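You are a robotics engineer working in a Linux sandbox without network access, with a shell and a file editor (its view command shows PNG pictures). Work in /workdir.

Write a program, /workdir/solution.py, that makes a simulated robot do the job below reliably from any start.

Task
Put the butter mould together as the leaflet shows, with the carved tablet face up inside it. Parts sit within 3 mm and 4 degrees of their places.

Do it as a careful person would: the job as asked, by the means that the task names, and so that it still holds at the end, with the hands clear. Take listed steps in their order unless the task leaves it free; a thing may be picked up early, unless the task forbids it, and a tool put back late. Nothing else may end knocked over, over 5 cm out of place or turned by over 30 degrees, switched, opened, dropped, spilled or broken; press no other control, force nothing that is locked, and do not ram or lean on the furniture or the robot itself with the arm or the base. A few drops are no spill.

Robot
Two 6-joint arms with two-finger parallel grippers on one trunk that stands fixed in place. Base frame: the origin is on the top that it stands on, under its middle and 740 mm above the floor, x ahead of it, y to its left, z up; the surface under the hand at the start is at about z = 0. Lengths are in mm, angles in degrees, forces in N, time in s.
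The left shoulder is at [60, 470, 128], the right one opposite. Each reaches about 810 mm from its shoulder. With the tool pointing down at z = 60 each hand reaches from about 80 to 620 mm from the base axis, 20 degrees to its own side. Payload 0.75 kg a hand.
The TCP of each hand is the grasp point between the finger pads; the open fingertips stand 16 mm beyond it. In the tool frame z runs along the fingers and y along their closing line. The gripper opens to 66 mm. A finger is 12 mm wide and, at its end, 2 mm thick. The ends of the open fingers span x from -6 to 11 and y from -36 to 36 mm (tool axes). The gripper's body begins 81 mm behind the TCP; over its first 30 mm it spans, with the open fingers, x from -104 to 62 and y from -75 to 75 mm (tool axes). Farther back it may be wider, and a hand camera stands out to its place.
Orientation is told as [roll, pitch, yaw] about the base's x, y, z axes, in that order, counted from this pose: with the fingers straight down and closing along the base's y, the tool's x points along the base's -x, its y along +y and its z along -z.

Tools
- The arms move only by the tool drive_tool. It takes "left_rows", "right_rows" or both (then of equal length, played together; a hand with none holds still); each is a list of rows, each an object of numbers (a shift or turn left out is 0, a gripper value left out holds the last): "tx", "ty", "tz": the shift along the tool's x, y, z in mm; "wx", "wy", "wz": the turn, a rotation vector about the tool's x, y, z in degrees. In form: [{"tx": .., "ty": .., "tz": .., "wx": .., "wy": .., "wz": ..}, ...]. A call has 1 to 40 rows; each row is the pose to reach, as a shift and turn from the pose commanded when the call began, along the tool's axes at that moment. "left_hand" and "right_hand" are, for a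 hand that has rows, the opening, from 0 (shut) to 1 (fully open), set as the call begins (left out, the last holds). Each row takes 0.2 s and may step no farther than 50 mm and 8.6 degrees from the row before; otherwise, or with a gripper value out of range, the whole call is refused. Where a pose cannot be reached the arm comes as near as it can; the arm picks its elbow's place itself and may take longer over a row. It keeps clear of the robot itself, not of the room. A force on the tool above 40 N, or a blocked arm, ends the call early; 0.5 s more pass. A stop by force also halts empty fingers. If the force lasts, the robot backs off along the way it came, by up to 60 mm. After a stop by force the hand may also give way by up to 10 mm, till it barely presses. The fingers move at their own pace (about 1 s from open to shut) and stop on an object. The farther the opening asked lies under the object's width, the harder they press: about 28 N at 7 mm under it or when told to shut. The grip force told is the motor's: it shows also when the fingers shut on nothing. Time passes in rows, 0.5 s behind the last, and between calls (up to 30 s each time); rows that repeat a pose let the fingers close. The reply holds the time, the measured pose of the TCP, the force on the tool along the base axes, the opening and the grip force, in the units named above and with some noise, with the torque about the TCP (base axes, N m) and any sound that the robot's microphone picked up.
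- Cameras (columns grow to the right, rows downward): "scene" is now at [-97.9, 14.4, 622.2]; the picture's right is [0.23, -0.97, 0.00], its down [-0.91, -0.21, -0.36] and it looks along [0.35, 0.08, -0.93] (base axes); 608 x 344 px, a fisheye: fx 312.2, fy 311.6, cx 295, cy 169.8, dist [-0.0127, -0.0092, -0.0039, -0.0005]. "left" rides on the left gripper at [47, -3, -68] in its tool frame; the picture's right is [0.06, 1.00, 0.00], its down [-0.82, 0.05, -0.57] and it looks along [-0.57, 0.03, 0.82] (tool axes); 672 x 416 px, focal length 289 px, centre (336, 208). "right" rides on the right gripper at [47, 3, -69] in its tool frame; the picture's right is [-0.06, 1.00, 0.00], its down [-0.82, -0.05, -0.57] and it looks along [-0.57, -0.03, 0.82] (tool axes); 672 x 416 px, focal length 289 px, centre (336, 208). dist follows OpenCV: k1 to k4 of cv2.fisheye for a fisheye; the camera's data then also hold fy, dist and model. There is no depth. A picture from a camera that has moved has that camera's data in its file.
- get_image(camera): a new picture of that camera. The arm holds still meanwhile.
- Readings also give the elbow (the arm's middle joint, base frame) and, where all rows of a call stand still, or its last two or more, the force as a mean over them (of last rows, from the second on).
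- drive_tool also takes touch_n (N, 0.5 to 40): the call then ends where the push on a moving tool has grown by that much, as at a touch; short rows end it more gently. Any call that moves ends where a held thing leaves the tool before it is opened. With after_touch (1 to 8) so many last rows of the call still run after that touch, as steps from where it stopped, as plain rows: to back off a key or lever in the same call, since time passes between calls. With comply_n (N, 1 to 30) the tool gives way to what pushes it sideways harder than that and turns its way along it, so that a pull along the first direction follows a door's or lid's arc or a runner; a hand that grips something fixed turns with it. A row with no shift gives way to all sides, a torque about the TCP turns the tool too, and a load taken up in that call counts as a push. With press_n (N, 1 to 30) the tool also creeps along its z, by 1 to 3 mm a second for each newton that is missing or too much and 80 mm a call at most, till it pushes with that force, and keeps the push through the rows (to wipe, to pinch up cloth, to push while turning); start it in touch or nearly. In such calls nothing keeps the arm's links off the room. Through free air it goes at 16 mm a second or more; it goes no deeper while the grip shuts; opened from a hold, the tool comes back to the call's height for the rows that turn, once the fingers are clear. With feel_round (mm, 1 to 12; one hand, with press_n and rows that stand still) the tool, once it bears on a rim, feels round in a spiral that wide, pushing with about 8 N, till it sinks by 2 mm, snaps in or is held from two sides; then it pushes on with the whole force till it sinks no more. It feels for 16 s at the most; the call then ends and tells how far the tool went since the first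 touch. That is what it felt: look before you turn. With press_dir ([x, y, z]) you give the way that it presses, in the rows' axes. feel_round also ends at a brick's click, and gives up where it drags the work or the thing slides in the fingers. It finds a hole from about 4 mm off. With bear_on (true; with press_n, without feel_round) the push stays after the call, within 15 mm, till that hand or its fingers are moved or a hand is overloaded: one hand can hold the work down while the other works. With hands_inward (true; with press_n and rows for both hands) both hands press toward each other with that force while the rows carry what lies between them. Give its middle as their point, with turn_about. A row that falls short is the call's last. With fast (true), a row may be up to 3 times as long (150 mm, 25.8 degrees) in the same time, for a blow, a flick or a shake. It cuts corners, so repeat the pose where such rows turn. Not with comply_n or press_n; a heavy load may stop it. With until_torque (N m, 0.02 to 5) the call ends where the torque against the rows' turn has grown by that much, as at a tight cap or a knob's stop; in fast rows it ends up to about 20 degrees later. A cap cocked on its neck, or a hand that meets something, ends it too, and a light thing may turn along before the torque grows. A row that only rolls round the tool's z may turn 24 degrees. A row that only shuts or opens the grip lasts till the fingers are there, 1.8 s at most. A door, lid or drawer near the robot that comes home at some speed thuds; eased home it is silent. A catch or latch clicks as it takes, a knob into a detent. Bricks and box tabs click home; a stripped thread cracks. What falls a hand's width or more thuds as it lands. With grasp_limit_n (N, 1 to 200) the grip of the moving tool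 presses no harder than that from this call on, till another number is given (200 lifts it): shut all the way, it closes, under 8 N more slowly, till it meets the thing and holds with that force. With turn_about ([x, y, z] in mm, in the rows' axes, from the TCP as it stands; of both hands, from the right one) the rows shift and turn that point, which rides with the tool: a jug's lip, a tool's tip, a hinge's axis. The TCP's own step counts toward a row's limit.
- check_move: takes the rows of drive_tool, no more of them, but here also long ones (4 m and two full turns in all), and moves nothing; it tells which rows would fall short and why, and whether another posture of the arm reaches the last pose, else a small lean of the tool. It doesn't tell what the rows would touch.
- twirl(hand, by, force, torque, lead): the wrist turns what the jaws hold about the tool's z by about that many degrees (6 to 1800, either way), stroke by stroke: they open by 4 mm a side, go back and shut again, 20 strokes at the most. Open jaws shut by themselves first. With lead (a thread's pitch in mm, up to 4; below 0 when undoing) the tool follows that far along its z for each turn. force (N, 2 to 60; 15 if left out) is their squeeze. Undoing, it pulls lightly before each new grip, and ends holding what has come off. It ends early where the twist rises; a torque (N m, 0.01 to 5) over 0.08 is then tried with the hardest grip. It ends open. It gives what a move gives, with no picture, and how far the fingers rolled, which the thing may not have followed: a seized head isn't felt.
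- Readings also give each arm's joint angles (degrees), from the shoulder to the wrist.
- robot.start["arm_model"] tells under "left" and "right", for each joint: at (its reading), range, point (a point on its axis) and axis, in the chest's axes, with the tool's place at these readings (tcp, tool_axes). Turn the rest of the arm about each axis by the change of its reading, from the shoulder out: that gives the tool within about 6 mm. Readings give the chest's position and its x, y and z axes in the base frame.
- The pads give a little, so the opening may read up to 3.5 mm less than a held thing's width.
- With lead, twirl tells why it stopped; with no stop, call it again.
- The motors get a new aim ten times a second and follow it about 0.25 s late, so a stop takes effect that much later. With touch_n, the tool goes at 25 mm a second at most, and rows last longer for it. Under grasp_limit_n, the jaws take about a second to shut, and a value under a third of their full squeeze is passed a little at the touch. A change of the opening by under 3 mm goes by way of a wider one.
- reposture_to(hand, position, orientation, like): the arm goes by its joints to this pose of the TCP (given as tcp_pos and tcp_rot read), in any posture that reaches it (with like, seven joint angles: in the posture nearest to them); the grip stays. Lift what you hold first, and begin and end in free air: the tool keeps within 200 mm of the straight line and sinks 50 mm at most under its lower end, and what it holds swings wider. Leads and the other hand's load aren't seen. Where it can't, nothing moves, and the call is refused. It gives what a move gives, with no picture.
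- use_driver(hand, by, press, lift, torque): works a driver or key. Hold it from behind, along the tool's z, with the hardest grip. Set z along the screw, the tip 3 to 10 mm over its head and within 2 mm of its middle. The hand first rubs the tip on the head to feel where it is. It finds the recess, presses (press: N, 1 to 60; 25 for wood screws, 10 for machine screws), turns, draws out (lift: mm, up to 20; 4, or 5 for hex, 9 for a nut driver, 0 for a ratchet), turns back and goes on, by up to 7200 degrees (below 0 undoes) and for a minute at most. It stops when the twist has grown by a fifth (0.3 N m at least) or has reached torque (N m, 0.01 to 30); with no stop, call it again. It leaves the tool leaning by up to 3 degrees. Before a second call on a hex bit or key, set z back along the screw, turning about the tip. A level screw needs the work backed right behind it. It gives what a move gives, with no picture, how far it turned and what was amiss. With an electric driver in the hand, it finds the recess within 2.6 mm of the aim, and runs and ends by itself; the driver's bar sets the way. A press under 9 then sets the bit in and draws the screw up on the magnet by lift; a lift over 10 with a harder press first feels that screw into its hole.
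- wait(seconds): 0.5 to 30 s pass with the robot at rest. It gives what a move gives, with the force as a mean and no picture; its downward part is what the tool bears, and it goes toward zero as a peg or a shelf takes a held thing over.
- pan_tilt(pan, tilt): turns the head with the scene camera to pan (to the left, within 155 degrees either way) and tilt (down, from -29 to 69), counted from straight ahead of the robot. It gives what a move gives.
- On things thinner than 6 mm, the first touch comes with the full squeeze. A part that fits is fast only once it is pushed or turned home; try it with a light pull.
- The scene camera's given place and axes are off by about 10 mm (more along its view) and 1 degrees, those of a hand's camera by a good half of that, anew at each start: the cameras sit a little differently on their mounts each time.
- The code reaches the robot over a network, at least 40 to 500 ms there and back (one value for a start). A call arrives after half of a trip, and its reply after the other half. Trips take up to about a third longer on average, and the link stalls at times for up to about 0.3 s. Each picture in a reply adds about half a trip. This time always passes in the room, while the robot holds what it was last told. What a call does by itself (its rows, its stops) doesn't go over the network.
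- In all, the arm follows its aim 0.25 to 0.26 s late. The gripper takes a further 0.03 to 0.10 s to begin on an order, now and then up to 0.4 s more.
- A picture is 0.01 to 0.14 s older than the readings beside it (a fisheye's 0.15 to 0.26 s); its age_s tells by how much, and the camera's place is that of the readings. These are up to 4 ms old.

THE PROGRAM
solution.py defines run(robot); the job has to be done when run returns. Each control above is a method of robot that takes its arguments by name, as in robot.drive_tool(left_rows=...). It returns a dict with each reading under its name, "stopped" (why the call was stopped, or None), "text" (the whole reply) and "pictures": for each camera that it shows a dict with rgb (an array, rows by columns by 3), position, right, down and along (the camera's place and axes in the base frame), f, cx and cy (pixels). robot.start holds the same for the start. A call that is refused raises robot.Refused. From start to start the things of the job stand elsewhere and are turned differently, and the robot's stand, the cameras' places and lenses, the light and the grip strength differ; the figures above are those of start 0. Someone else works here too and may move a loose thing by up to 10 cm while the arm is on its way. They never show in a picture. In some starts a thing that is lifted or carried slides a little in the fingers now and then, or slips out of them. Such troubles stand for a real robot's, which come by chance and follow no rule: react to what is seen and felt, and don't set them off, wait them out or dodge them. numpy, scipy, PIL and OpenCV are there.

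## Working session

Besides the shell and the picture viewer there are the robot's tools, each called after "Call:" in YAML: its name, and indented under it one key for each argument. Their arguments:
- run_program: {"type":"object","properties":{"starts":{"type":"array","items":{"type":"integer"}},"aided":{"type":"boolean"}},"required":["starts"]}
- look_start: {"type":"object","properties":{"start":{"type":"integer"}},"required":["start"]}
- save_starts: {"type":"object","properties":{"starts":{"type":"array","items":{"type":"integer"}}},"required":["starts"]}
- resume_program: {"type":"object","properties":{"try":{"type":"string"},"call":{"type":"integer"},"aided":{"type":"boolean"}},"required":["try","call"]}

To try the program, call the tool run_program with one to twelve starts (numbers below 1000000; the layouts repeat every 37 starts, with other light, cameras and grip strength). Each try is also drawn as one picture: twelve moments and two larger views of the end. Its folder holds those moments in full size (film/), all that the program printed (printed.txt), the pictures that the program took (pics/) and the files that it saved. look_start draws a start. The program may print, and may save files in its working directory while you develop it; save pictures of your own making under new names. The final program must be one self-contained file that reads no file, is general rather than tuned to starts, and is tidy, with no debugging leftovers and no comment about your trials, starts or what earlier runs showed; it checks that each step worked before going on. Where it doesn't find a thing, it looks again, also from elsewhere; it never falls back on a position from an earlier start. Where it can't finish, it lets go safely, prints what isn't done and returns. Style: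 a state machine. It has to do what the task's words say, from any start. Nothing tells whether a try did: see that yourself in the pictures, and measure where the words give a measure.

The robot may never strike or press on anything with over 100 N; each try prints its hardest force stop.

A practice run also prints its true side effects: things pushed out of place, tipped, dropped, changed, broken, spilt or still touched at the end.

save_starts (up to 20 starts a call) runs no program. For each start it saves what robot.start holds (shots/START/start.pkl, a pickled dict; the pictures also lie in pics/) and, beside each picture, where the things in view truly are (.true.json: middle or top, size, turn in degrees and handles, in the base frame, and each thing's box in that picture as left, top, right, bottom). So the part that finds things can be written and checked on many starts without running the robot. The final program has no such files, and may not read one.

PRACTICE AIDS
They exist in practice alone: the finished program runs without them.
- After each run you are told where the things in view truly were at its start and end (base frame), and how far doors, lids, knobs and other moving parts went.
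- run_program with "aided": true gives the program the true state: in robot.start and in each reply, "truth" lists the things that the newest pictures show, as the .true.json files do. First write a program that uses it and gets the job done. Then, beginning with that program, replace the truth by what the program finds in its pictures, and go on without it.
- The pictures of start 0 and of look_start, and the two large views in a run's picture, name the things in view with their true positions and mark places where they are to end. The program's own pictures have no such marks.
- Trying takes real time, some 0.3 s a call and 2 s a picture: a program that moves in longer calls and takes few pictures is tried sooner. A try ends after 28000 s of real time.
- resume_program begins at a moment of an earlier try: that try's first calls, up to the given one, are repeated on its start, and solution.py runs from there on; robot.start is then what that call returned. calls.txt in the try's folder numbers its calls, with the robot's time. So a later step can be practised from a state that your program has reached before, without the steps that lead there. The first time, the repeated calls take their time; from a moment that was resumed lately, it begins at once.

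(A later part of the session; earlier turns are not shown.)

```bash
cd /workdir; cat dev/src/3_survey.py dev/src/4_arm.py
```

```text
# ---------------------------------------------------------------- finding things with the head camera

GRID = 3.
GRID_X, GRID_Y = np.arange(-140, 780, GRID), np.arange(-750, 750, GRID)
LEAFLET_SLOPE = 20


def planar(x, y, yaw):
    return motion(x, y, rz=yaw)


class Survey:
    """A head picture laid onto level planes, where the footprints of things are searched."""

    def __init__(self, camera, picture):
        self.camera, self.planes, self.maps = camera, {}, {}
        table = ramp(picture.warmth, -.06, -.12) * ramp(picture.light, 25, 45)
        _, labels, stats, _ = cv2.connectedComponentsWithStats((table > .5).astype(np.uint8))
        large = np.isin(labels, 1 + np.flatnonzero(stats[1:, cv2.CC_STAT_AREA] > 1500))
        level = np.median(picture.rgb[large][:, 1])
        tone = picture.rgb[..., 1] / level
        blue = (picture.rgb[..., 1] - picture.rgb[..., 2]) / (picture.rgb[..., 1] + picture.rgb[..., 2] + 10)
        wood = np.maximum(ramp(picture.warmth, -.03, .07) * ramp(blue, .04, .11), ramp(picture.warmth, .08, .14))
        self.cues = {'wood': wood, 'table': table, 'dark': wood * (1 - .6 * ramp(tone, .5, .8)),
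                     'light': wood * (.4 + .6 * ramp(tone, .3, .55)),
                     'paper': ramp(tone, .7, 1.) * ramp(abs(picture.warmth - .02), .12, .07) * ramp(blue, .16, .11)}
        self.free = cv2.fillConvexPoly(np.zeros_like(wood), cv2.convexHull(cv2.findNonZero(large.astype(np.uint8))), 1.)

    def plane(self, image, height):
        if height not in self.planes:
            x, y = np.meshgrid(GRID_X, GRID_Y, indexing='ij')
            self.planes[height] = (self.camera.project(np.stack([x, y, np.full_like(x, height)], -1)) - .5).astype(np.float32)
        return cv2.remap(image.astype(np.float32), self.planes[height], None, cv2.INTER_LINEAR)

    def layer(self, cue, height):
        if (cue, height) not in self.maps:
            self.maps[cue, height] = self.plane(self.cues[cue] * self.free, height)
        return self.maps[cue, height]

    def strike_out(self, pose, boxes):
        """Leave what these boxes cover out of later searches."""
        for box in boxes:
            corners = self.camera.project(apply(pose, list(itertools.product(*np.transpose(box)))))
            cv2.fillConvexPoly(self.free, cv2.convexHull(np.rint(corners - .5).astype(np.int32)), 0.)
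        self.maps.clear()

    @staticmethod
    def best_place(terms, where, yaws):
        """The place and turn with the highest score; a term is a map, points on it and a weight."""
        def scores(places):
            cos, sin = np.cos(np.radians(places[:, 2:])), np.sin(np.radians(places[:, 2:]))
            total = 0
            for image, points, weight in terms:
                x = (places[:, :1] + cos * points[:, 0] - sin * points[:, 1] - GRID_X[0]) / GRID
                y = (places[:, 1:2] + sin * points[:, 0] + cos * points[:, 1] - GRID_Y[0]) / GRID
                total = total + weight * sample(image, np.stack([y, x], -1) + .5).mean(1)
            return total

        cells = np.argwhere(where[::2, ::2]) * 2 * GRID + [GRID_X[0], GRID_Y[0]]
        if not len(cells):
            return 0., np.zeros(3)
        cells = cells[::1 + len(cells) // 8000]
        places = [np.c_[cells, np.full(len(cells), yaw)] for yaw in yaws]
        order = np.argsort(-np.concatenate([scores(batch) for batch in places]))
        places = np.concatenate(places)[order[:40]]
        for step in (3, 1.5, .75):
            places = (places[:, None] + step * np.array(list(itertools.product((-1, 0, 1), repeat=3)))).reshape(-1, 3)
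            score = scores(places)
            order = np.argsort(-score)
            places = places[order[:20]]
        return score[order[0]], places[0]

    def find(self, boxes, dark):
        """The score and pose of the likeliest wooden thing made of these boxes."""
        terms = []
        for low, high in boxes:
            x, y = (np.linspace(a + 2, b - 2, int(np.clip((b - a) / 10, 2, 9))) for a, b in zip(low[:2], high[:2]))
            image = np.minimum(self.layer('wood', low[2]), self.layer('dark' if dark else 'light', high[2]))
            terms.append((image, np.array(list(itertools.product(x, y))), 1 / len(boxes)))
        low, high = boxes[:, 0].min(0) - [5, 5, 0], boxes[:, 1].max(0) + [5, 5, 0]
        ring = [(x, y) for x in np.linspace(low[0], high[0], 10) for y in (low[1], high[1])]
        ring += [(x, y) for y in np.linspace(low[1], high[1], 7)[1:-1] for x in (low[0], high[0])]
        terms.append((np.minimum(self.layer('wood', low[2]), self.layer('wood', high[2])), np.array(ring), -1))
        score, place = self.best_place(terms, terms[0][0] > .3, range(0, 180, 10))
        return score, planar(*place)

    def find_leaflet(self):
        """The score and pose of the leaflet's near bottom edge; its x points away from the robot."""
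        paper, table = self.plane(self.cues['paper'], 0), self.plane(self.cues['table'], 0)
        along = np.linspace(-200, 200, 21)
        terms = [(paper, np.array([(x, y) for x in (5, 12, 40) for y in along]), 1),
                 (paper, np.array([(x, y) for x in (-6, -25) for y in along]), -.5),
                 (table, np.array([(x, y) for x in (-6, -25) for y in along]), .2),
                 (table, np.array([(x, s * y) for x in (5, 20) for y in (222, 240) for s in BOTH]), .4)]
        near_table = cv2.dilate(table, np.ones((7, 7))) > .5
        score, place = self.best_place(terms, (paper > .4) & near_table & (GRID_X > 100)[:, None], range(-45, 46, 3))
        return score / 1.6, planar(*place)


LEAFLET_FACE = motion(ry=LEAFLET_SLOPE)
FIXTURES = [block(100, 100, 0, 700)] + [box for s in BOTH for box in (
    block(190, 190, 0, 25, x=60, y=s * 470), block(120, 120, 0, 170, x=60, y=s * 470))]


class Scene:
    """All things on the table, as far as they have been found."""

    def __init__(self, robot, belief):
        self.robot, self.belief = robot, belief
        robot.pan_tilt(pan=0, tilt=63)
        picture = robot.get_image(camera='scene')['pictures']['scene']
        self.camera = Camera(belief, None, camera_pose(picture), (8, 8, 12, .9, .9, .9), picture)
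        self.leaflet = Frame(belief, None, np.eye(4), ON_TABLE)
        self.things = [Body(belief, kind, None, np.eye(4), ON_TABLE)
                       for kind in ('base', 'side holder', 'end holder', 'rammer', 'tablet', 'clamp', 'clamp')]
        self.lost = set(self.things) | {self.leaflet}
        for holder in self.things[1:3]:
            kind, seats = RACKS[holder.kind]
            self.things += [Body(belief, kind, holder, seat, (1, 1, .2, 1, .1, .5)) for seat in seats]
        self.base = self.things[0]

    def all(self, kind):
        return [thing for thing in self.things if thing.kind == kind]

    def known(self):
        return [thing for thing in self.things if not any(thing.rides_on(lost) for lost in self.lost)]

    def obstacles(self, without=None, beside=()):
        """The boxes of all but one thing, and but the frames named beside it with all they carry."""
        sets = [placed_boxes(thing.pose(), thing.shape.hulls) for thing in self.known()
                if thing is not without and not any(thing.rides_on(other) for other in beside)]
        if self.leaflet not in self.lost:
            sets.append(placed_boxes(self.leaflet.pose() @ LEAFLET_FACE, [[[0, -215, 0], [170, 215, 283]]]))
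        return join_boxes(sets + [placed_boxes(np.eye(4), FIXTURES)])

    def outline(self, thing):
        """The boxes that a thing and what stands in it show from afar."""
        boxes = [block(105, 14, LEG_HEIGHT, 46) if thing.kind == 'clamp' else thing.shape.blocks[0]]
        for other in self.things:
            if other.parent is thing and other.kind in ('side', 'end'):
                boxes.append(np.sort(apply(other.value, other.shape.bounds), 0).round())
        return np.array(boxes)

    def survey(self):
        """Check all things in a head picture, and search it for those that are lost."""
        picture = Picture(self.robot.get_image(camera='scene')['pictures']['scene']['rgb'])
        search = Survey(self.camera, picture)
        if self.leaflet in self.lost or self.leaflet_moved(search):
            score, pose = search.find_leaflet()
            if score > .55:
                self.put(self.leaflet, pose, 5)
        if self.leaflet not in self.lost:
            search.strike_out(self.leaflet.pose() @ LEAFLET_FACE, [[[0, -215, 0], [10, 215, 283]]])
        self.confirm(picture)
        for thing in self.known():
            search.strike_out(thing.pose(), thing.shape.hulls)
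        for thing in [thing for thing in self.things if thing in self.lost]:
            boxes = self.outline(thing)
            score, pose = search.find(boxes, thing.shape.dark)
            if score > (.25 if thing.kind == 'clamp' else .5):
                search.strike_out(pose, boxes)
                self.put(thing, pose, 2)
        self.confirm(picture)

    def leaflet_moved(self, search):
        return norm(search.find_leaflet()[1][:2, 3] - self.leaflet.pose()[:2, 3]) > 20

    def put(self, thing, pose, sigma):
        thing.attach(None, pose, ON_TABLE)
        self.camera.tie(thing, sigma)
        self.lost.discard(thing)

    def confirm(self, picture):
        """Count as lost what stands on the table but doesn't show where it is believed to be."""
        if self.known():
            sights = observe(self.camera, picture, self.known(), spacing=2, least=.5)
            self.lost |= {thing for thing, sight in sights.items() if thing.parent is None and sight.share < .5}


# ---------------------------------------------------------------- arms

class Trouble(Exception):
    """A step didn't go as it should."""


class Slipped(Trouble):
    """The hand has lost what it held."""


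class Missing(Trouble):
    """A thing isn't where it was believed to be."""


FULL_OPENING = 66.
TIP = np.array([2.8, 0, 16])
FINGER_LINE = np.array([[18., 23.6, -34.6], [7.7, 2.1, 16], [7.7, 0, 16], [-2.1, 0, 16], [-21.9, 5.4, -40]])
HAND_BOXES = [[[-104, -75, -115], [62, 75, -81]], [[-50, -50, -230], [50, 50, -115]], [[25, -25, -100], [75, 25, -58]]]
FINGER_BOXES = np.array([[[-4, 0, 8], [9, 5, 16]], [[-9, 0, -6], [12, 11, 8]], [[-20, 0, -34], [18, 24, -6]],
                         [[-25, 0, -81], [22, 45, -34]]])
SLACK = (.8, .8, .8, .25, .25, .25)
LONGEST_REACH, SHORTEST_REACH = 590., 135.
FRICTION = np.array([.2, .7, .5, .35, .45, .3])
IDLE_JOINTS = np.array([1, 0, 0, 1, 0, 1])
SHAKE = (1.8, 1.8, -1.6, -1.6, 1.4, 1.4, -1.2, -1.2, 1., 1., -.8, -.8, 0)
CLEARANCE = 22.


def hand_boxes(opening):
    finger = FINGER_BOXES + [0, opening / 2, 0]
    return np.r_[HAND_BOXES, finger, np.sort(finger * [1, -1, 1], 1)]


def wrist_of(pose):
    return pose[..., :3, 3] - HAND * pose[..., :3, 2]


def distance(a, b):
    """How far a hand moves between two poses, with a degree counted as a mm and a half."""
    step = six(inv(a) @ b)
    return norm(step[:3]) + 1.5 * norm(step[3:])


class Arm:
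    """An arm with its gripper and camera. Poses given to it are true poses of the tool."""

    def __init__(self, robot, belief, scene, side):
        self.robot, self.scene, self.side = robot, scene, side
        self.outward = 1 if side == 'left' else -1
        self.shoulder = motion(60, 470 * self.outward, 128)
        self.linkage = Linkage(belief, self.shoulder)
        self.tool = Frame(belief, Frame(belief, self.linkage, np.eye(4), (.7, .3, .7, .2, .3, .2)), np.eye(4), SLACK)
        self.read(robot.start)
        picture = robot.start['pictures'][side]
        self.camera = Camera(belief, self.tool, inv(self.reading) @ camera_pose(picture), (3.5, 3, 6.5, .35, .35, .35), picture)
        self.held, self.held_width = None, 0.
        self.bias, self.trend = np.zeros(6), np.zeros(6)
        self.looked_from = self.reading
        self.command = self.reading
        self.aim = self.linkage.joints
        self.read(robot.reposture_to(hand=side, position=list(robot.start[side + '_tcp_pos']),
                                     orientation=list(robot.start[side + '_tcp_rot'])))

    def read(self, reply):
        roll, pitch, yaw = reply[self.side + '_tcp_rot']
        self.reading = motion(*reply[self.side + '_tcp_pos'], rz=yaw) @ motion(ry=pitch) @ motion(rx=roll) @ DOWN
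        self.linkage.joints = inverse(inv(self.shoulder) @ self.reading)
        self.opening = reply[self.side + '_gripper_width']
        self.force = np.array(reply[self.side + '_ft_force'])

    def pose(self):
        return self.tool.pose()

    def joints_for(self, pose):
        """The joint readings at which the tool truly has this pose."""
        beyond = self.tool.parent.value @ self.tool.value
        joints = inverse(inv(self.linkage.root.pose()) @ pose @ inv(beyond)) - self.linkage.errors.value
        return wrap(joints)

    def stretch(self, poses):
        return norm(wrist_of(poses) - self.shoulder[:3, 3], axis=-1)

    def reaches(self, pose):
        joints = self.joints_for(pose)
        return self.stretch(pose) < LONGEST_REACH + 4 and (joints > JOINT_RANGE[0]).all() and (joints < JOINT_RANGE[1]).all()

    def within_reach(self, pose):
        """The pose, shifted toward or away from the shoulder if it is out of reach."""
        wrist = wrist_of(pose) - self.shoulder[:3, 3]
        radius = norm(wrist[:2])
        wanted = np.clip(radius, SHORTEST_REACH, np.sqrt(max(LONGEST_REACH ** 2 - wrist[2] ** 2, SHORTEST_REACH ** 2)))
        return motion(*wrist[:2] * (wanted / radius - 1)) @ pose

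    # ---- paths

    def chart(self, pose):
        """Place, lean and turn of a tool pose; the turn counts as the wrist has to make it."""
        axis = np.cross([0, 0, -1.], pose[:3, 2])
        lean = axis / (norm(axis) + 1e-12) * np.degrees(np.arctan2(norm(axis), -pose[2, 2]))
        turn = heading((inv(motion(0, 0, 0, *lean)) @ pose @ DOWN)[:, 0])
        joints = self.joints_for(pose)
        near = joints[0] - joints[5] - self.linkage.errors.value[5]
        return np.r_[pose[:3, 3], lean[:2], near + wrap(turn - near)]

    def line(self, corners, pace, turn_pace=7.):
        """Poses along straight legs between corners of the chart."""
        poses = []
        for a, b in zip(corners, corners[1:]):
            count = int(np.ceil(max(norm(b[:3] - a[:3]) / pace, (norm(b[3:5] - a[3:5]) + abs(b[5] - a[5])) / turn_pace)))
            for u in np.linspace(a, b, count + 1)[1:]:
                poses.append(self.within_reach(motion(*u[:5]) @ motion(rz=u[5]) @ DOWN))
        return poses

    def clearance(self, poses, obstacles, opening):
        poses = np.asarray(poses)
        gap = gaps(poses, hand_boxes(opening), obstacles)
        if self.held is not None:
            gap = np.minimum(gap, gaps(poses @ self.held.value, self.held.shape.hulls, obstacles))
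        return gap

    def route(self, goal, pace, margin):
        """The lowest way to the goal that keeps clear of things: up, across, maybe round, and down."""
        obstacles = self.scene.obstacles(without=self.held)
        start, end = self.chart(self.pose()), self.chart(goal)
        middle, best = (start + end) / 2, (-np.inf, None)
        detours = [np.r_[middle[:2] + shift, 0, middle[3:5], turn] for shift in ((-70, 0), (0, 90), (0, -90), (70, 0), (-140, 0))
                   for turn in (middle[5], start[5], end[5])]
        options = [(rise, None) for rise in range(0, 200, 20)]
        options += [(rise, via) for via in detours for rise in range(0, 200, 40)]
        for rise, via in sorted(options, key=lambda option: option[0] + 70 * (option[1] is not None)):
            corners = [np.r_[u[:2], max(start[2], end[2]) + rise, u[3:]] for u in (start, via, end) if u is not None]
            poses = self.line([start] + corners + [end], pace) or [goal]
            aside = np.min([[norm(pose[:2, 3] - other[:2, 3]) + 90 * norm(pose[:3, 0] - other[:3, 0]) for pose in poses]
                            for other in (self.pose(), goal)], 0)
            spare = self.clearance(poses, obstacles, self.opening) - np.minimum(margin, aside)
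            spare = np.where(aside > 4, spare, 0).min()
            if spare > best[0] and all(self.reaches(pose) for pose in poses[2::2]):
                best = spare, poses
                if spare >= 0:
                    break
        if best[0] < -margin * .6:
            raise Trouble('there is no clear way for the %s arm' % self.side)
        return best[1]

    # ---- driving

    def play(self, commands, opening=None):
        """Drive through commanded joint angles, in as few calls as the rows' limits allow."""
        poses, last = [], inverse(inv(self.shoulder) @ self.command)
        for joints in commands:
            step = six(inv(forward(last)[0]) @ forward(joints)[0])
            count = int(max(norm(step[:3]) / 45, norm(step[3:]) / 8.2)) + 1
            poses += [self.shoulder @ forward(between)[0] for between in np.linspace(last, joints, count + 1)[1:]]
            last = joints
        while poses:
            rows = list(itertools.takewhile(lambda row: norm(row[3:]) < 165, (six(inv(self.command) @ pose) for pose in poses[:40])))
            order = {self.side + '_rows': [dict(zip(('tx', 'ty', 'tz', 'wx', 'wy', 'wz'), map(float, row))) for row in rows]}
            if opening is not None:
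                order[self.side + '_hand'] = float(np.clip(opening / FULL_OPENING, 0, 1))
            reply = self.robot.drive_tool(**order)
            self.read(reply)
            self.command, poses = poses[len(rows) - 1], poses[len(rows):]
            if reply['stopped']:
                self.command, self.aim = self.reading, self.linkage.joints
            if self.held is not None and opening is None and self.opening < self.held_width - 5:
                raise Slipped('the %s slipped from the fingers' % self.held.kind)
            if reply['stopped']:
                raise Trouble(reply['stopped'])

    def lead(self, joints, trend):
        """What a command must add to joint angles for sag, and for friction along the trend."""
        load = norm(forward(joints)[0][:2, 3]) / 330
        return self.bias + trend * FRICTION * [1, load, 1, 1, 1, 1] - [0, .9 * load, .35, 0, 0, 0]

    def follow(self, poses, shake=False, opening=None):
        """Drive through poses; a fading shake frees the joints that friction would hold off their aim."""
        targets = [self.joints_for(pose) for pose in poses]
        if shake:
            targets += targets[-1:] * (len(SHAKE) - len(targets))
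        commands, last = [], self.linkage.joints
        for i, joints in enumerate(targets):
            self.trend = np.where(abs(joints - last) > .04, np.sign(joints - last), self.trend)
            left = len(targets) - i
            if shake and left <= len(SHAKE):
                self.trend = np.where(IDLE_JOINTS, SHAKE[-left], self.trend)
            commands.append(joints + self.lead(joints, self.trend))
            last = joints
        self.aim = targets[-1]
        self.play(commands + commands[-1:], opening)

    def slide(self, goal, pace, shake=False, opening=None):
        """Go straight to a pose near by."""
        self.follow(self.line([self.chart(self.pose()), self.chart(goal)], pace, pace / 2) or [goal], shake, opening)

    def settle(self, goal, pace=4.):
        """Go straight to a pose in free air, and learn how far the joints lag there."""
        self.slide(goal, pace, shake=True)
        self.bias += .6 * np.clip(self.aim - self.linkage.joints, -1, 1)

    def travel(self, goal, margin=CLEARANCE, opening=None):
        self.follow(self.route(goal, 42. if self.held is None else 28., margin), opening=opening)

    def rise(self, height, pace=6.):
        """Go straight up, and on if the arm sags."""
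        goal = raised(self.pose(), height)
        self.slide(goal, pace)
        short = goal[2, 3] - self.pose()[2, 3]
        if short > max(2, height / 4):
            self.slide(raised(goal, short), pace)

    def set_fingers(self, opening):
        joints = inverse(inv(self.shoulder) @ self.command)
        self.play([joints] * 2, opening)
        for _ in range(4):
            before = self.opening
            self.play([joints], opening)
            if abs(self.opening - before) < .6:
                break

    def rest_pose(self, swing=25):
        """A pose on the arm's own side, out of the head camera's way."""
        return self.shoulder @ motion(rz=self.outward * swing) @ motion(x=260, z=125) @ motion(rz=-self.outward * swing) @ DOWN

    def park(self, swing=25):
        if distance(self.pose(), self.rest_pose(swing)) > 70:
            self.travel(self.rest_pose(swing))

    # ---- seeing

    def finger_lines(self):
        return [apply(self.pose(), (FINGER_LINE + [0, self.opening / 2, 0]) * [1, s, 1]) for s in BOTH]

    def finger_samples(self):
        points, directions = [], []
        for sign, line in zip(BOTH, self.finger_lines()):
            for a, b, count in ((line[0], line[1], 30), (line[2], line[3], 8), (line[3], line[4], 30)):
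                points.append(np.linspace(a, b, count + 4)[3:-1])
                directions.append(np.tile(-sign * (b - a) / norm(b - a), (count, 1)))
        points = np.concatenate(points)
        return edge_samples(self.camera, np.zeros(len(points), int), points, np.concatenate(directions), FINGER)

    def snap(self):
        return self.robot.get_image(camera=self.side)['pictures'][self.side]['rgb']

    def calibrate(self):
        """Learn where the camera sits on the hand from the fingers' outline; tells if they were seen."""
        belief = self.camera.belief
        before = belief.snapshot()
        sights, cov = fit(self.camera, Picture(self.snap()), [self.tool], self.finger_samples)
        if sights[self.tool].share < .55:
            belief.restore(before)
            return False
        belief.cov = cov
        return True

    def finger_mask(self, size):
        mask = np.zeros(size, np.uint8)
        for sign, line in zip(BOTH, self.finger_lines()):
            pixels = self.camera.project(line)
            sideways = self.camera.project(line[:1] + sign * 300 * self.pose()[:3, 1])
            downward = pixels[4] + 5 * (pixels[4] - pixels[3])
            outline = np.r_[sideways, pixels, [downward, [sideways[0, 0], downward[1]]]]
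            cv2.fillPoly(mask, [np.rint(outline).astype(np.int32)], 1)
        return cv2.dilate(mask, np.ones((9, 9))) > 0

    def look(self, *needed):
        """Fit all that the hand camera shows; the needed things have to be where they are expected."""
        self.tool.fade(.95 * np.exp(-distance(self.looked_from, self.reading) / 250), SLACK)
        self.looked_from = self.reading
        rgb = self.snap()
        self.picture = Picture(rgb, self.finger_mask(rgb.shape[:2]))
        sights = observe(self.camera, self.picture, self.scene.known(), needed)
        for thing in needed:
            if sights[thing].share < SEEN:
                raise Missing(thing)
        for side in self.scene.all('side'):
            if side in sights and sights[side].share > SEEN and abs(side.grooves) < 3:
                self.find_grooves(side)
        return sights

    def find_grooves(self, side):
        """Weigh on which face a side has its grooves, by their dark mouths in its top edge."""
        eye = self.camera.pose()[:3, 3]
        for x in (-GROOVE_X, GROOVE_X):
            points = apply(side.pose(), [(x + dx, y, SIDE_HEIGHT + .1) for y in (4.5, -4.5, -.5) for dx in (-3, 0, 3)])
            pixels = self.camera.project(points)
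            if norm(points[0] - eye) < 260 and self.picture.shows(pixels).all() \
                    and (first_hits(self.scene.known(), eye, points) > 1).all():
                ahead, behind, middle = sample(self.picture.light, pixels.reshape(3, 3, 2)).mean(1)
                side.grooves += np.clip(4 * (abs(ahead - middle) - abs(behind - middle)) / middle, -1, 1)
        if side.grooves < 0:
            side.grooves = -side.grooves
            side.attach(side.parent, side.value @ HALF_TURN, (.7, .7, .2, 1, .1, .5))
```

```bash
cd /workdir; cat dev/src/5_plan.py dev/src/6_job.py
```

```text
# ---------------------------------------------------------------- choosing grasps and places

# How a part is held: its width and the opening round it, the height of its top, how deep the
# fingertips go, the turns and shifts that are allowed, and a point that the camera should see.
Grip = namedtuple('Grip', 'width opening top depth turns shifts landmark')
GRIPS = {
    'base': Grip(51, 62, BASE_TOP, 6, (0, 180), (0,), (0, 27)),
    'tablet': Grip(50, 66, 18, 9.5, (0, 180), (0, 12), (48, 18)),
    'side': Grip(14, 40, 64, 24, (0, 180), (0, 12, 22), (60, 64)),
    'end': Grip(10, 36, 56, 22, (0, 180), (0,), (30, 0)),
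    'clamp': Grip(14, 36, 46, 12.5, (0, 180), (0, 10, 18), (52, 0)),
    'rammer': Grip(27, 52, 64, 29, (90, 270, 0, 180), (0,), (34, 24)),
}
PITCHES = (0, 8, -8, 16, -16, 25, -25)

# Where the parts sit in the base, and the heights above that at which they can catch on a rim.
RIM = SLOT_FLOOR + SIDE_HEIGHT
SEATS = {
    'tablet': [motion(z=BASE_TOP - FOOT_HEIGHT)],
    'side': [motion(y=-SLOT_Y, z=SLOT_FLOOR), motion(y=SLOT_Y, z=SLOT_FLOOR) @ HALF_TURN],
    'end': [motion(x=s * GROOVE_X, z=BASE_TOP, rz=90) for s in BOTH],
    'clamp': [motion(x=s * NOTCH_X, z=RIM - NOTCH_DEPTH - LEG_HEIGHT, rz=90) for s in BOTH],
    'rammer': [motion(z=RIM - PLUG_HEIGHT)],
}
GATES = {'tablet': (FOOT_HEIGHT,), 'side': (18.5, BASE_TOP - SLOT_FLOOR), 'end': (RIM - BASE_TOP,),
         'clamp': (NOTCH_DEPTH + LEG_HEIGHT, NOTCH_DEPTH), 'rammer': (PLUG_HEIGHT,)}
ORDER = ('tablet', 'side', 'side', 'end', 'end', 'clamp', 'clamp', 'rammer')
ABOVE = 18.

Plan = namedtuple('Plan', 'cost arm part grasp parent seat')


def grasps(kind, camera_x=47.):
    """Tool poses in the part's frame, each with a cost for being awkward or hiding the part."""
    grip, found = GRIPS[kind], []
    for turn, shift, pitch in itertools.product(grip.turns, grip.shifts, PITCHES[:3] if kind in ('base', 'tablet') else PITCHES):
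        pad = motion(-shift, 0, grip.top - grip.depth / 2, ry=pitch) @ DOWN @ motion(*[0, 0, grip.depth / 2] - TIP)
        reach, height = grip.landmark
        if kind == 'rammer' and turn % 180 == 0:
            reach = 56
        hidden = apply(inv(pad), [-reach, 0, height])[0] - (camera_x - 9)
        found.append((motion(rz=turn) @ pad, (pitch / 18) ** 2 + (shift / 22) ** 2 + min(2, max(0, hidden / 7)) ** 2))
    return found


def strain(stretch):
    """The cost of working with the arm stretched this far."""
    return (np.maximum(stretch - 520, 0) / 35) ** 2 + np.maximum(stretch - LONGEST_REACH + 4, 0) * 3


def either_way(kind, seat):
    return [seat] if kind == 'side' else [seat, seat @ HALF_TURN]


def approach_height(kind, parent):
    return ABOVE + (0 if parent is None else GATES[kind][0])


def best_plan(scene, arms, parts, parent, seats):
    """The easiest way for one arm to bring one of the parts to one of the seats, or None."""
    options = []
    origin = np.eye(4) if parent is None else parent.pose()
    for arm, part in itertools.product(arms, parts):
        for (grasp, cost), seat in itertools.product(grasps(part.kind, arm.camera.value[0, 3]), seats):
            pick, place = part.pose() @ grasp, origin @ seat @ grasp
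            ends = np.array([raised(pick, GRIPS[part.kind].depth + 12), raised(place, approach_height(part.kind, parent))])
            stretch = arm.stretch(ends)
            if stretch.max() < LONGEST_REACH:
                options.append(Plan(cost + strain(stretch) @ [.5, 1], arm, part, grasp, parent, seat))
    best = None
    for plan in sorted(options, key=lambda option: option.cost):
        if best is not None and plan.cost > best.cost:
            break
        cost, spins = plan.cost, []
        obstacles, boxes = scene.obstacles(without=plan.part), hand_boxes(GRIPS[plan.part.kind].opening)
        near = scene.obstacles(without=plan.part, beside=(parent, plan.part.parent))
        for pose in (plan.part.pose() @ plan.grasp, origin @ plan.seat @ plan.grasp):
            poses = [pose, raised(pose, 25)]
            gap = min(gaps(poses, boxes, near).min(), gaps(poses, HAND_BOXES, obstacles).min())
            spins.append(plan.arm.joints_for(pose)[5])
            cost += (max(0, 25 - gap) / 10) ** 2 + (max(0, abs(spins[-1]) - 145) / 8) ** 2
            if gap < 2 or not plan.arm.reaches(pose):
                cost = np.inf
        cost += abs(spins[1] - spins[0]) / 250
        if cost < (np.inf if best is None else best.cost):
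            best = plan._replace(cost=cost)
    return best


def free_places(scene, part, xs, ys, yaws):
    """Poses for a part on the table, and how far each keeps from other things."""
    poses = np.array([planar(*place) for place in itertools.product(xs, ys, yaws)])
    obstacles = scene.obstacles(without=part)
    return poses, np.concatenate([gaps(batch, part.shape.hulls, obstacles) for batch in np.array_split(poses, 8)])


def base_sites(scene, arms):
    """Poses for the base from best to worst: in reach for all parts, with room round it."""
    base = scene.base
    here = base.pose()
    sites, room = free_places(scene, base, range(130, 381, 12), range(-156, 157, 12), range(-90, 90, 15))
    sites = np.r_[[here], sites[room > 15]]
    room = np.r_[gaps([here], base.shape.hulls, scene.obstacles(without=base)), room[room > 15]]
    headroom = gaps(sites, [block(290, 230, 130, 260)], scene.obstacles(without=base))
    turn = np.degrees(np.arccos(np.clip(abs(sites[:, :2, 0] @ here[:2, 0]), 0, 1)))
    cost = 3 + norm(sites[:, :2, 3] - here[:2, 3], axis=1) / 100 + turn / 60
    cost[0] = 0
    cost += (np.maximum(40 - room, 0) / 12) ** 2 + (np.maximum(25 - headroom, 0) / 20) ** 2
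    for kind, seats in SEATS.items():
        for part, seat in zip(scene.all(kind), seats):
            least = np.full(len(sites), 25.)
            for arm, (grasp, own) in itertools.product(arms, grasps(kind)):
                own += .5 * strain(arm.stretch(raised(part.pose() @ grasp, GRIPS[kind].depth + 12)))
                if own < 25:
                    for turned in either_way(kind, seat):
                        place = raised(turned @ grasp, approach_height(kind, base))
                        least = np.minimum(least, own + strain(arm.stretch(sites @ place)))
            cost += least
    return sites[np.argsort(cost)]


def shared_places(scene, arms, part):
    """Free poses on the table where both arms reach a part, the easiest first."""
    poses, room = free_places(scene, part, range(-60, 361, 20), range(-120, 121, 20), range(0, 360, 45))
    above = raised(poses @ DOWN, GRIPS[part.kind].top + ABOVE)
    cost = sum(strain(arm.stretch(above)) for arm in arms) + (np.maximum(70 - room, 0) / 15) ** 2
    return poses[[i for i in np.argsort(cost) if room[i] > 20]]


# ---------------------------------------------------------------- the job

class State(Enum):
    PREPARE = auto()
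    SURVEY = auto()
    CHOOSE = auto()
    INSPECT = auto()
    GRASP = auto()
    CARRY = auto()
    INSERT = auto()
    RELEASE = auto()
    CHECK = auto()
    FINISH = auto()
    GIVE_UP = auto()
    DONE = auto()


HOVER = 5.


class Job:
    """The state machine. Each state is a method that returns the next state."""

    def __init__(self, robot):
        self.robot, self.belief = robot, Belief()
        self.scene = Scene(robot, self.belief)
        self.arms = [Arm(robot, self.belief, self.scene, side) for side in ('left', 'right')]
        self.placed = {}
        self.sited = False
        self.plan = None
        self.troubles = 0

    def run(self, state=State.PREPARE):
        while state is not State.DONE:
            try:
                state = getattr(self, state.name.lower())()
            except (Trouble, self.robot.Refused) as trouble:
                state = self.recover(state, trouble)

    def recover(self, state, trouble):
        print('trouble in', state.name, repr(trouble), getattr(trouble.args[0], 'kind', ''))
        return State.DONE

    # ---- finding things

    def prepare(self):
        """Take both hands out of the head camera's way, and learn how their cameras sit."""
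        self.scene.survey()
        for arm in self.arms:
            arm.travel(arm.rest_pose(), margin=60)
            for opening in (16, FULL_OPENING):
                arm.set_fingers(opening)
                if not arm.calibrate():
                    raise Trouble('the fingers were not seen')
        return State.SURVEY

    def survey(self):
        for swing in (25, 100, -10):
            for arm in self.arms:
                arm.park(swing)
            self.scene.survey()
            if not self.scene.lost:
                return State.CHOOSE
        raise Trouble('not found: ' + ', '.join(getattr(thing, 'kind', 'leaflet') for thing in self.scene.lost))

    def choose(self):
        """Plan the next step of the leaflet."""
        if len(self.placed) == len(ORDER):
            return State.FINISH
        self.plan = None if self.sited else self.plan_base()
        if self.plan is None:
            self.sited = True
            self.plan = self.plan_part(ORDER[len(self.placed)])
        return State.INSPECT

    def plan_base(self):
        """How to bring the base to where the arms can work on it; None if it stands well."""
        base = self.scene.base
        for site in base_sites(self.scene, self.arms)[:150]:
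            if distance(site, base.pose()) < 1:
                break
            plan = best_plan(self.scene, self.arms, [base], None, either_way('base', site))
            if plan is not None:
                return plan
        return None

    def free_seats(self, kind):
        taken = [seat for part, seat in self.placed.items() if part.kind == kind]
        return [turned for seat in SEATS[kind] for turned in either_way(kind, seat)
                if all(norm(seat[:3, 3] - other[:3, 3]) > 20 for other in taken)]

    def plan_part(self, kind):
        """How to fit a part of this kind, or else how to set it down in the other arm's reach."""
        parts = [part for part in self.scene.all(kind) if part not in self.placed]
        plan = best_plan(self.scene, self.arms, parts, self.scene.base, self.free_seats(kind))
        if plan is not None:
            return plan
        for part in parts:
            for place in shared_places(self.scene, self.arms, part)[:60]:
                plan = best_plan(self.scene, self.arms, [part], None, [place])
                if plan is not None:
                    return plan
        raise Trouble('no arm can bring the %s to the base' % kind)

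    def inspect(self):
        """Look at the part from well above, and choose the grasp anew with what that shows."""
        _, arm, part, grasp, parent, seat = self.plan
        for other in self.arms:
            if other is not arm:
                other.park()
        for shift, height in ((45, 125), (20, 85), (70, 95)):
            view = arm.within_reach(raised(part.pose() @ grasp @ motion(x=shift), height))
            arm.travel(view, margin=35, opening=FULL_OPENING)
            arm.look(part)
            if part.kind != 'side' or part.grooves > .8:
                break
        seats = either_way(part.kind, seat) if parent is None else self.free_seats(part.kind)
        self.plan = best_plan(self.scene, [arm], [part], parent, seats)
        return State.CHOOSE if self.plan is None else State.GRASP

    # ---- moving a part

    def grasp(self):
        _, arm, part, grasp, _, _ = self.plan
        grip = GRIPS[part.kind]
        arm.travel(raised(part.pose() @ grasp, grip.depth + 30), opening=grip.opening)
        for _ in range(3):
            arm.settle(raised(part.pose() @ grasp, grip.depth + 10))
            arm.look(part)
            miss = six(inv(raised(part.pose() @ grasp, grip.depth + 10)) @ arm.pose())
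            if norm(miss[:2]) < 3 and norm(miss[3:]) < 1.5:
                break
        arm.settle(part.pose() @ grasp)
        if (arm.pose() - part.pose() @ grasp)[2, 3] > 3:
            raise Trouble('the fingers did not get round the %s' % part.kind)
        held = inv(arm.pose()) @ part.pose()
        arm.set_fingers(0)
        if not grip.width - 5 < arm.opening < grip.width + 3:
            raise Trouble('the fingers did not close on the %s' % part.kind)
        self.take(arm, part, held, grasp)
        arm.rise(8 if part.kind == 'base' else 25)
        return State.CARRY

    @staticmethod
    def take(arm, part, held, grasp):
        """Hang the part on the tool; the shutting fingers have centred it and turned it square."""
        error = six(held @ grasp)
        free = part.kind == 'rammer'
        value = motion(*error * [1, 0, 1, free, 1, free]) @ inv(grasp)
        arm.held, arm.held_width = part, arm.opening
        part.attach(arm.tool, value, (1.5, .4, 1.5, 2.5 if free else .6, 2, 2.5 if free else .5), grasp @ motion(z=6))

    def target(self):
        """Where the held part has to go, in the light of how the sides really stand."""
        _, _, part, _, parent, seat = self.plan
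        if parent is None:
            return seat
        sides = [side for side in self.placed if side.kind == 'side']
        if part.kind == 'side':
            return parent.pose() @ seat @ motion(y=-.5)
        if not sides:
            return parent.pose() @ seat
        marks = sorted((apply(side.value, [seat[0, 3] * np.sign(side.value[0, 0]), 0, SIDE_HEIGHT]) for side in sides),
                       key=lambda mark: mark[1])
        middle = (marks[0] + marks[1]) / 2
        return parent.pose() @ motion(*middle[:2], rz=heading(marks[1] - marks[0]) - 90) @ motion(x=-seat[0, 3]) @ seat

    def tool_for(self, height):
        return raised(self.target(), height) @ inv(self.plan.part.value)

    def miss(self):
        """How the held part stands from its target, in the target's axes."""
        return six(inv(self.target()) @ self.plan.part.pose())

    def carry(self):
        _, arm, part, grasp, parent, _ = self.plan
        if parent is None:
            arm.travel(self.tool_for(8 if part.kind == 'base' else ABOVE), margin=14 if part.kind == 'base' else CLEARANCE)
        else:
            arm.travel(arm.within_reach(self.tool_for(GATES[part.kind][0] + 32)))
        part.loosen((2, .1, 2, .2, 2, .2), grasp @ motion(z=6))
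        arm.look(*([part] if parent is None else [part, parent]))
        return State.INSERT

    def insert(self):
        """Lower the part; where it catches on a rim, lift it, look and aim again."""
        _, arm, part, grasp, parent, _ = self.plan
        gates = () if parent is None else GATES[part.kind]
        for gate in gates:
            for attempt in range(12):
                if gate == gates[0] or attempt:
                    self.aim(gate + HOVER)
                arm.slide(self.tool_for(gate - 3.5), 2.5)
                if self.miss()[2] < gate - 1.7:
                    break
                arm.rise(HOVER + 6)
            else:
                raise Trouble('the %s does not go in' % part.kind)
        arm.slide(self.tool_for(-2.5), 4)
        if self.miss()[2] > 1.5:
            arm.slide(self.tool_for(-5), 2)
        return State.RELEASE

    def aim(self, height):
        """Hold the part this high over its target, corrected by pictures."""
        _, arm, part, grasp, parent, _ = self.plan
        for _ in range(3):
            arm.settle(self.tool_for(height), 2.)
            part.loosen((.2, .05, .2, .1, .3, .1), grasp @ motion(z=6))
            arm.look(part, parent)
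            miss = self.miss()
            if norm(miss[:2]) < 1 and norm(miss[3:]) < 1:
                break
            arm.rise(8)

    def release(self):
        _, arm, part, _, parent, seat = self.plan
        arm.slide(arm.pose(), 2)
        pose = part.pose()
        arm.held = None
        arm.set_fingers(GRIPS[part.kind].opening)
        if parent is None:
            part.attach(None, planar(*pose[:2, 3], heading(pose[:, 0])), (2, 2, .2, .1, .1, 1.5))
        else:
            height = max(0, (inv(self.target()) @ pose)[2, 3])
            part.attach(parent, raised(seat, height / 2), (.7, .7, .5 + height, 1, .3 + height, .6))
            for other in self.placed:
                other.loosen((.3, .3, .1, .5, .1, .2))
            parent.loosen((1, 1, 0, 0, 0, .5))
        arm.rise(GRIPS[part.kind].depth + 25)
        return State.CHECK

    def check(self):
        _, arm, part, grasp, parent, seat = self.plan
        arm.travel(arm.within_reach(raised(part.pose() @ grasp @ motion(x=45), 80)), opening=FULL_OPENING)
        arm.look(part)
        if parent is None:
            self.sited = True
            return State.CHOOSE
        error = six(inv(seat) @ part.value)
        if norm(error[:3]) > 2.2 or norm(error[3:]) > 3:
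            raise Trouble('the %s is not seated: %s' % (part.kind, error))
        self.placed[part] = seat
        return State.CHOOSE

    def finish(self):
        for arm in self.arms:
            arm.park()
        print('The butter mould is together.')
        return State.DONE


def run(robot):
    Job(robot).run()
```

```bash
cd /workdir; cat dev/ov.py; cat dev/mont.py; ls runs/010_start1 runs/010_start1/ov runs/010_start1/st; grep -v "^\[ *[0-9]*\]     n" runs/010_start1/dev.txt | cut -c1-260 | head -60; cat dev/ba.py
```

```text
import sys,cv2,glob
from mont import *
d=glob.glob(f'/workdir/runs/{sys.argv[1]}*start{sys.argv[2]}')[0];a=sys.argv[3:];ext='jpg';scale=1
if a[0]=='raw':ext='png';a=a[1:]
ims=[cv2.imread(f'{d}/ov/{int(i):03d}.{ext}')[...,::-1] for i in a]
save(montage(ims,2 if len(ims)>2 else 1,scale=1 if len(ims)>2 else 2),'/workdir/pics/a.png')
import sys,pickle,numpy as np,cv2
def montage(ims,cols=2,labels=None,scale=1):
    ims=[cv2.resize(i,None,fx=scale,fy=scale,interpolation=cv2.INTER_CUBIC if scale>1 else cv2.INTER_AREA) if scale!=1 else i.copy() for i in ims]
    h=max(i.shape[0] for i in ims);w=max(i.shape[1] for i in ims)
    W=np.zeros((h*((len(ims)+cols-1)//cols),w*cols,3),np.uint8)
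    for k,i in enumerate(ims):
        i=np.ascontiguousarray(i)
        if labels: cv2.putText(i,str(labels[k]),(4,i.shape[0]-6),0,0.5,(255,255,0),1)
        W[(k//cols)*h:(k//cols)*h+i.shape[0],(k%cols)*w:(k%cols)*w+i.shape[1]]=i
    return W
def save(W,name='pics/a.png'): cv2.imwrite(name,W[...,::-1])
if __name__=='__main__':
    L=pickle.load(open(sys.argv[1]+'/log.pkl','rb'));idx=[int(a) for a in sys.argv[3:]]
    save(montage([L[i]['pic']['rgb'] for i in idx],2,[f"{i} {L[i]['tag']}" for i in idx]),sys.argv[2])
runs/010_start1:
calls.txt
dev.txt
film
film.png
ov
pics
printed.txt
rec.pkl
solution.py
st

runs/010_start1/ov:
001.jpg
001.pkl
001.png
002.jpg
002.pkl
002.png
003.jpg
003.pkl
003.png
004.jpg
004.pkl
004.png
005.jpg
005.pkl
005.png
006.jpg
006.pkl
006.png
007.jpg
007.pkl
007.png
008.jpg
008.pkl
008.png
009.jpg
009.pkl
009.png
010.jpg
010.pkl
010.png
011.jpg
011.pkl
011.png
012.jpg
012.pkl
012.png
013.jpg
013.pkl
013.png
014.jpg
014.pkl
014.png
015.jpg
015.pkl
015.png
016.jpg
016.pkl
016.png
017.jpg
017.pkl
017.png
018.jpg
018.pkl
018.png
019.jpg
019.pkl
019.png
020.jpg
020.pkl
020.png
021.jpg
021.pkl
021.png
022.jpg
022.pkl
022.png
023.jpg
023.pkl
023.png
024.jpg
024.pkl
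024.png
025.jpg
025.pkl
025.png
026.jpg
026.pkl
026.png
027.jpg
027.pkl
027.png
028.jpg
028.pkl
028.png

runs/010_start1/st:
19_survey.pkl
20_choose.pkl
20_inspect.pkl
22_grasp.pkl
30_carry.pkl
32_insert.pkl
33_release.pkl
37_check.pkl
39_choose.pkl
39_inspect.pkl
42_grasp.pkl
4_prepare.pkl
51_carry.pkl
53_insert.pkl
[    4] PREPARE call 4
[    4]   pic 1 call 5 (0.6s) base:454/0.97 sh:228/0.82 eh:133/0.92 ramm:109/0.98 tabl:79/0.80 clam:89/0.94 clam:97/0.90 side:154/0.63 side:154/0.69 end:47/0.87 end:45/0.91
[   25]   mounts [ 50.4  -8.7 -70.9] [ 45.5   6.3 -70.8]
[   25] SURVEY call 19
[   25]   pic 2 call 20 (0.2s) base:454/0.97 sh:228/0.81 eh:134/0.91 ramm:109/0.98 tabl:79/0.77 clam:89/0.96 clam:97/0.89 side:154/0.66 side:154/0.67 end:47/0.89 end:45/0.91
[   25]   pic 3 call 20 (0.2s) base:454/0.97 sh:227/0.81 eh:134/0.91 ramm:109/0.98 tabl:79/0.78 clam:89/0.96 clam:97/0.89 side:154/0.66 side:154/0.67 end:47/0.89 end:45/0.91
[   25] CHOOSE call 20
[   25]   plan left base cost 0.2 grasp [ -3.   0.  37.   0.  -0. 180.] at [211.  38.   0.] seat [214.  12.   0.   0.   0. 180.]
[   25] INSPECT call 20 left base w 65.4
[   31]   pic 4 call 22 (0.7s) *base:506/0.88 tabl:69/0.94 clam:93/0.92 clam:48/0.85 [ 30.8 -11.2   3.4   3.5  -2.5   7. ]
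[   31]   plan left base cost 0.2 grasp [ -3.   0.  37.   0.  -0. 180.] at [213.  48.   0.] seat [214.  12.   0.   0.   0. 180.]
[   31] GRASP call 22 left base w 65.4
[   38]   pic 5 call 25 (0.3s) *base:651/0.63 clam:39/0.85 [-1.8  1.  -3.4  0.9 -0.1 -0.1]
[   48] CARRY call 30 left base w 50.7
[   51]   pic 6 call 32 (0.5s) *base:620/0.60 clam:33/0.88 [-0.2 -1.  -0.1 -0.2  0.4 -0. ]
[   51]   in hand [-0.1  0.9 -0.6 -0.2 -0.3  0. ] errors [-2.1 -0.2  1.7  3.9 -2.6  3.1]
[   51] INSERT call 32 left base w 50.7
[   53] RELEASE call 33 left base w 50.7
[   59] CHECK call 37 left base w 61.9
[   61]   pic 7 call 39 (0.6s) *base:619/0.60 sh:109/0.97 clam:52/0.60 clam:198/0.80 side:18/0.94 [-4.5 -0.4 -2.7 -1.2  0.5  0.2]
[   61] CHOOSE call 39
[   61]   plan right tablet cost 0.9 grasp [  9.  -0.  24.   0.  -0. 180.] at [ 303. -361.   -0.] seat [ 0.  0. 20.  0.  0.  0.]
[   61] INSPECT call 39 right tablet w 65.5
[   72]   pic 8 call 42 (0.4s) ramm:120/0.98 *tabl:124/0.86 [-7.8 -4.3  2.6  0.6  2.1  1.6]
[   72]   plan right tablet cost 0.8 grasp [  9.  -0.  24.   0.  -0. 180.] at [ 306. -362.   -0.] seat [ 0.  0. 20.  0.  0.  0.]
[   72] GRASP call 42 right tablet w 65.5
[   79]   pic 9 call 45 (0.3s) ramm:60/0.90 *tabl:263/0.90 [ 1.5 -0.6  0.1  1.   1.  -0.2]
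[   83]   pic 10 call 47 (0.1s) ramm:64/0.80 *tabl:255/0.96 [ 0.   0.2 -0.3  0.  -0.2  0. ]
[   92] CARRY call 51 right tablet w 49.0
[   98]   pic 11 call 53 (0.5s) *base:304/0.89 *tabl:251/0.97 clam:92/0.85 [ 0.   0.  -0.3 -0.3 -0.2  0.4] [-10.9   5.7   4.5  -0.4   0.   -0.5]
[   98]   in hand [ 1.  -0.2 -3.  -0.3  0.1 -0.3] errors [ 0.5  0.1 -0.5  0.5 -3.   1. ]
[   98] INSERT call 53 right tablet w 49.0
[  102]   pic 12 call 55 (0.3s) *base:340/0.81 *tabl:251/0.98 clam:61/0.74 [-0.1 -0.  -0.1 -0.  -0.   0. ] [-1.  -0.1 -0.1  0.1 -0.3 -0.2]
[  108]   pic 13 call 58 (0.2s) *base:333/0.82 *tabl:251/0.98 clam:66/0.74 [-0.1 -0.  -0.1 -0.  -0.  -0. ] [-0.7  0.1 -0.4  0.1 -0.1 -0. ]
[  116]   pic 14 call 62 (0.2s) *base:336/0.82 *tabl:251/0.98 clam:67/0.78 [-0.   0.  -0.1 -0.  -0.  -0. ] [ 0.1  0.3 -0.3  0.  -0.1 -0.1]
[  123]   pic 15 call 66 (0.2s) *base:333/0.81 *tabl:252/0.93 clam:66/0.76 [-0.3  0.   0.2 -0.   1.  -0. ] [-0.2 -0.  -0.2  0.  -0.1 -0. ]
[  131]   pic 16 call 70 (0.2s) *base:336/0.82 *tabl:251/0.92 clam:68/0.81 [-0.   0.  -0.  -0.   0.1 -0. ] [-0.2  0.2  0.1  0.  -0.1 -0. ]
[  138]   pic 17 call 74 (0.1s) *base:333/0.81 *tabl:251/0.92 clam:66/0.80 [-0.   0.  -0.1 -0.   0.  -0. ] [-0.3 -0.1 -0.1 -0.  -0.  -0. ]
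[  146]   pic 18 call 78 (0.2s) *base:331/0.81 *tabl:250/0.84 clam:69/0.78 [ 0.   0.   0.2  0.   0.7 -0. ] [ 0.3 -0.  -0.2 -0.  -0.  -0.1]
[  154]   pic 19 call 82 (0.1s) *base:337/0.81 *tabl:252/0.98 clam:66/0.80 [ 0.1  0.   0.2  0.   0.4 -0. ] [ 0.1 -0.   0.4  0.   0.1  0. ]
[  160]   pic 20 call 85 (0.1s) *base:337/0.82 *tabl:252/0.98 clam:66/0.76 [ 0.1  0.   0.2  0.   0.1 -0. ] [ 0.   0.   0.1  0.   0.  -0. ]
[  167]   pic 21 call 89 (0.1s) *base:334/0.82 *tabl:252/0.98 clam:68/0.76 [ 0.1  0.   0.1  0.   0.1 -0. ] [ 0.2 -0.1  0.2 -0.   0.  -0. ]
[  173]   pic 22 call 92 (0.1s) *base:337/0.82 *tabl:252/0.97 clam:69/0.75 [ 0.1 -0.   0.1  0.   0.  -0. ] [ 0.1  0.1  0.1  0.   0.  -0. ]
[  180]   pic 23 call 96 (0.2s) *base:334/0.81 *tabl:253/1.00 clam:68/0.79 [-0.2  0.   0.3  0.   0.8 -0.1] [-0.  -0.   0.2  0.   0.1 -0. ]
[  186]   pic 24 call 99 (0.1s) *base:338/0.81 *tabl:253/1.00 clam:67/0.79 [ 0.   0.   0.1  0.   0.1 -0. ] [ 0.   0.1 -0.1  0.  -0.  -0. ]
[  194]   pic 25 call 103 (0.2s) *base:338/0.83 *tabl:256/1.00 clam:68/0.78 [-0.2 -0.   0.2 -0.   0.9 -0. ] [-0.   0.2 -0.   0.  -0.  -0.1]
[  200]   pic 26 call 106 (0.1s) *base:342/0.80 *tabl:256/1.00 clam:69/0.78 [-0.   0.  -0.  -0.   0.1 -0. ] [-0.1  0.  -0.1  0.   0.   0. ]
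[  207]   pic 27 call 110 (0.1s) *base:344/0.79 *tabl:204/1.00 clam:67/0.75 [-0.1 -0.  -0.  -0.   0.1  0. ] [-0.2 -0.1 -0.  -0.  -0.   0. ]
[  214]   pic 28 call 114 (0.1s) *base:342/0.81 *tabl:202/1.00 clam:69/0.80 [-0.  0. -0.  0.  0.  0.] [ 0.1  0.  -0.1 -0.  -0.  -0. ]
[  218] RECOVER call 116 right tablet w 49.0 Trouble('the tablet does not go in') 
exec(open('/workdir/dev/geo.py').read())
import inspect
def bundle(frames,tr,par0,free,iters=(3,2,2,1.5),K0=(288.9,336,208,0),freeK=True,maxd=330,tilt=('grooved side','end board')):
    # frames: list of (Img,Tcam)
    names=[t['name'] for t in tr];par={k:dict(v) for k,v in par0.items()}
    OT=[truthT(t) if 'T' not in t else t['T'] for t in tr];CT=[f[1].copy() for f in frames];K=np.array(K0,float)
    pidx=[(n,k) for n in free for k in free[n]]
    nc=len(frames);no=len(tr);N=6*nc+6*no+4+len(pidx)
    for r in iters:
        S={k:Shape(*MOD[k](**par[k])) for k in MOD}
        dS={}
        for n,k in pidx:
            p=dict(par[n]);p[k]+=.01;dS[n,k]=(Shape(*MOD[n](**p),like=S[n]).P-S[n].P)*100
        kw=dict(zip(('f','cx','cy','k'),K));rows=[]
        for c,(img,_) in enumerate(frames):
            Ci=inv(CT[c]);items=[(S[n],Ci@T) for n,T in zip(names,OT)]
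            use=[i for i in range(no) if np.linalg.norm(items[i][1][:3,3])<maxd]
            for i,j,P,uv,n in points(img,items,use,**kw):
                if len(j)<3: continue
                off,g=img.search(uv,n,r);J=np.zeros((len(j),N),np.float32);T=items[i][1];Pl=S[names[i]].P[j]
                dn=lambda Q,**k2:((proj(Q,**{**kw,**k2})-uv)*n).sum(1)
                for a,e in enumerate(np.eye(6)):
                    J[:,6*c+a]=dn(xf(exp6(e*.01),P))*100
                    J[:,6*nc+6*i+a]=dn(xf(T@exp6(e*.01),Pl))*100
                for a,k in enumerate(kw): J[:,6*nc+6*no+a]=dn(P,**{k:kw[k]+.001})*1000
                for a,(nm,k) in enumerate(pidx):
                    if nm==names[i]: J[:,6*nc+6*no+4+a]=dn(xf(T,Pl+dS[nm,k][j]*.01))*100
                rows.append((J,off,np.minimum(g/5,1)))
        J=np.concatenate([a[0] for a in rows]);off=np.concatenate([a[1] for a in rows]);w0=np.concatenate([a[2] for a in rows])
        pr=np.r_[[.01]*(6*nc),np.concatenate([[1,1,1e3 if n in tilt else 1e6,1 if n in tilt else 1e6,1e3 if n in tilt else 1e6,1] for n in names]),[.01 if freeK else 1e8]*3,[.01 if freeK else 1e12],[1]*len(pidx)]
        x=np.zeros(N)
        for _ in range(5):
            w=w0/(1+((J@x.astype(np.float32)-off)/(r*.25))**2)**1.5
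            H=(J.T@(J*w[:,None].astype(np.float32))).astype(float)+np.diag(pr);x=np.linalg.solve(H,J.T@(w*off))
        for c in range(nc): CT[c]=CT[c]@inv(exp6(x[6*c:6*c+6]))
        for i in range(no): OT[i]=OT[i]@exp6(x[6*nc+6*i:6*nc+6*i+6])
        K+=x[6*nc+6*no:6*nc+6*no+4]
        for a,(nm,k) in enumerate(pidx): par[nm][k]+=x[6*nc+6*no+4+a]
        print(r,len(off),np.median(abs(J@x-off)[w0>.5]).round(3),K.round(4).tolist())
    sd=np.sqrt(np.diag(inv(H)))*.6
    for nm in free: print(nm,{k:f"{par[nm][k]:.2f}+-{sd[6*nc+6*no+4+pidx.index((nm,k))]:.2f}" for k in free[nm]})
    return par,CT,OT,K
def defaults(): return {k:{a:float(p.default) for a,p in inspect.signature(m).parameters.items()} for k,m in MOD.items()}
```

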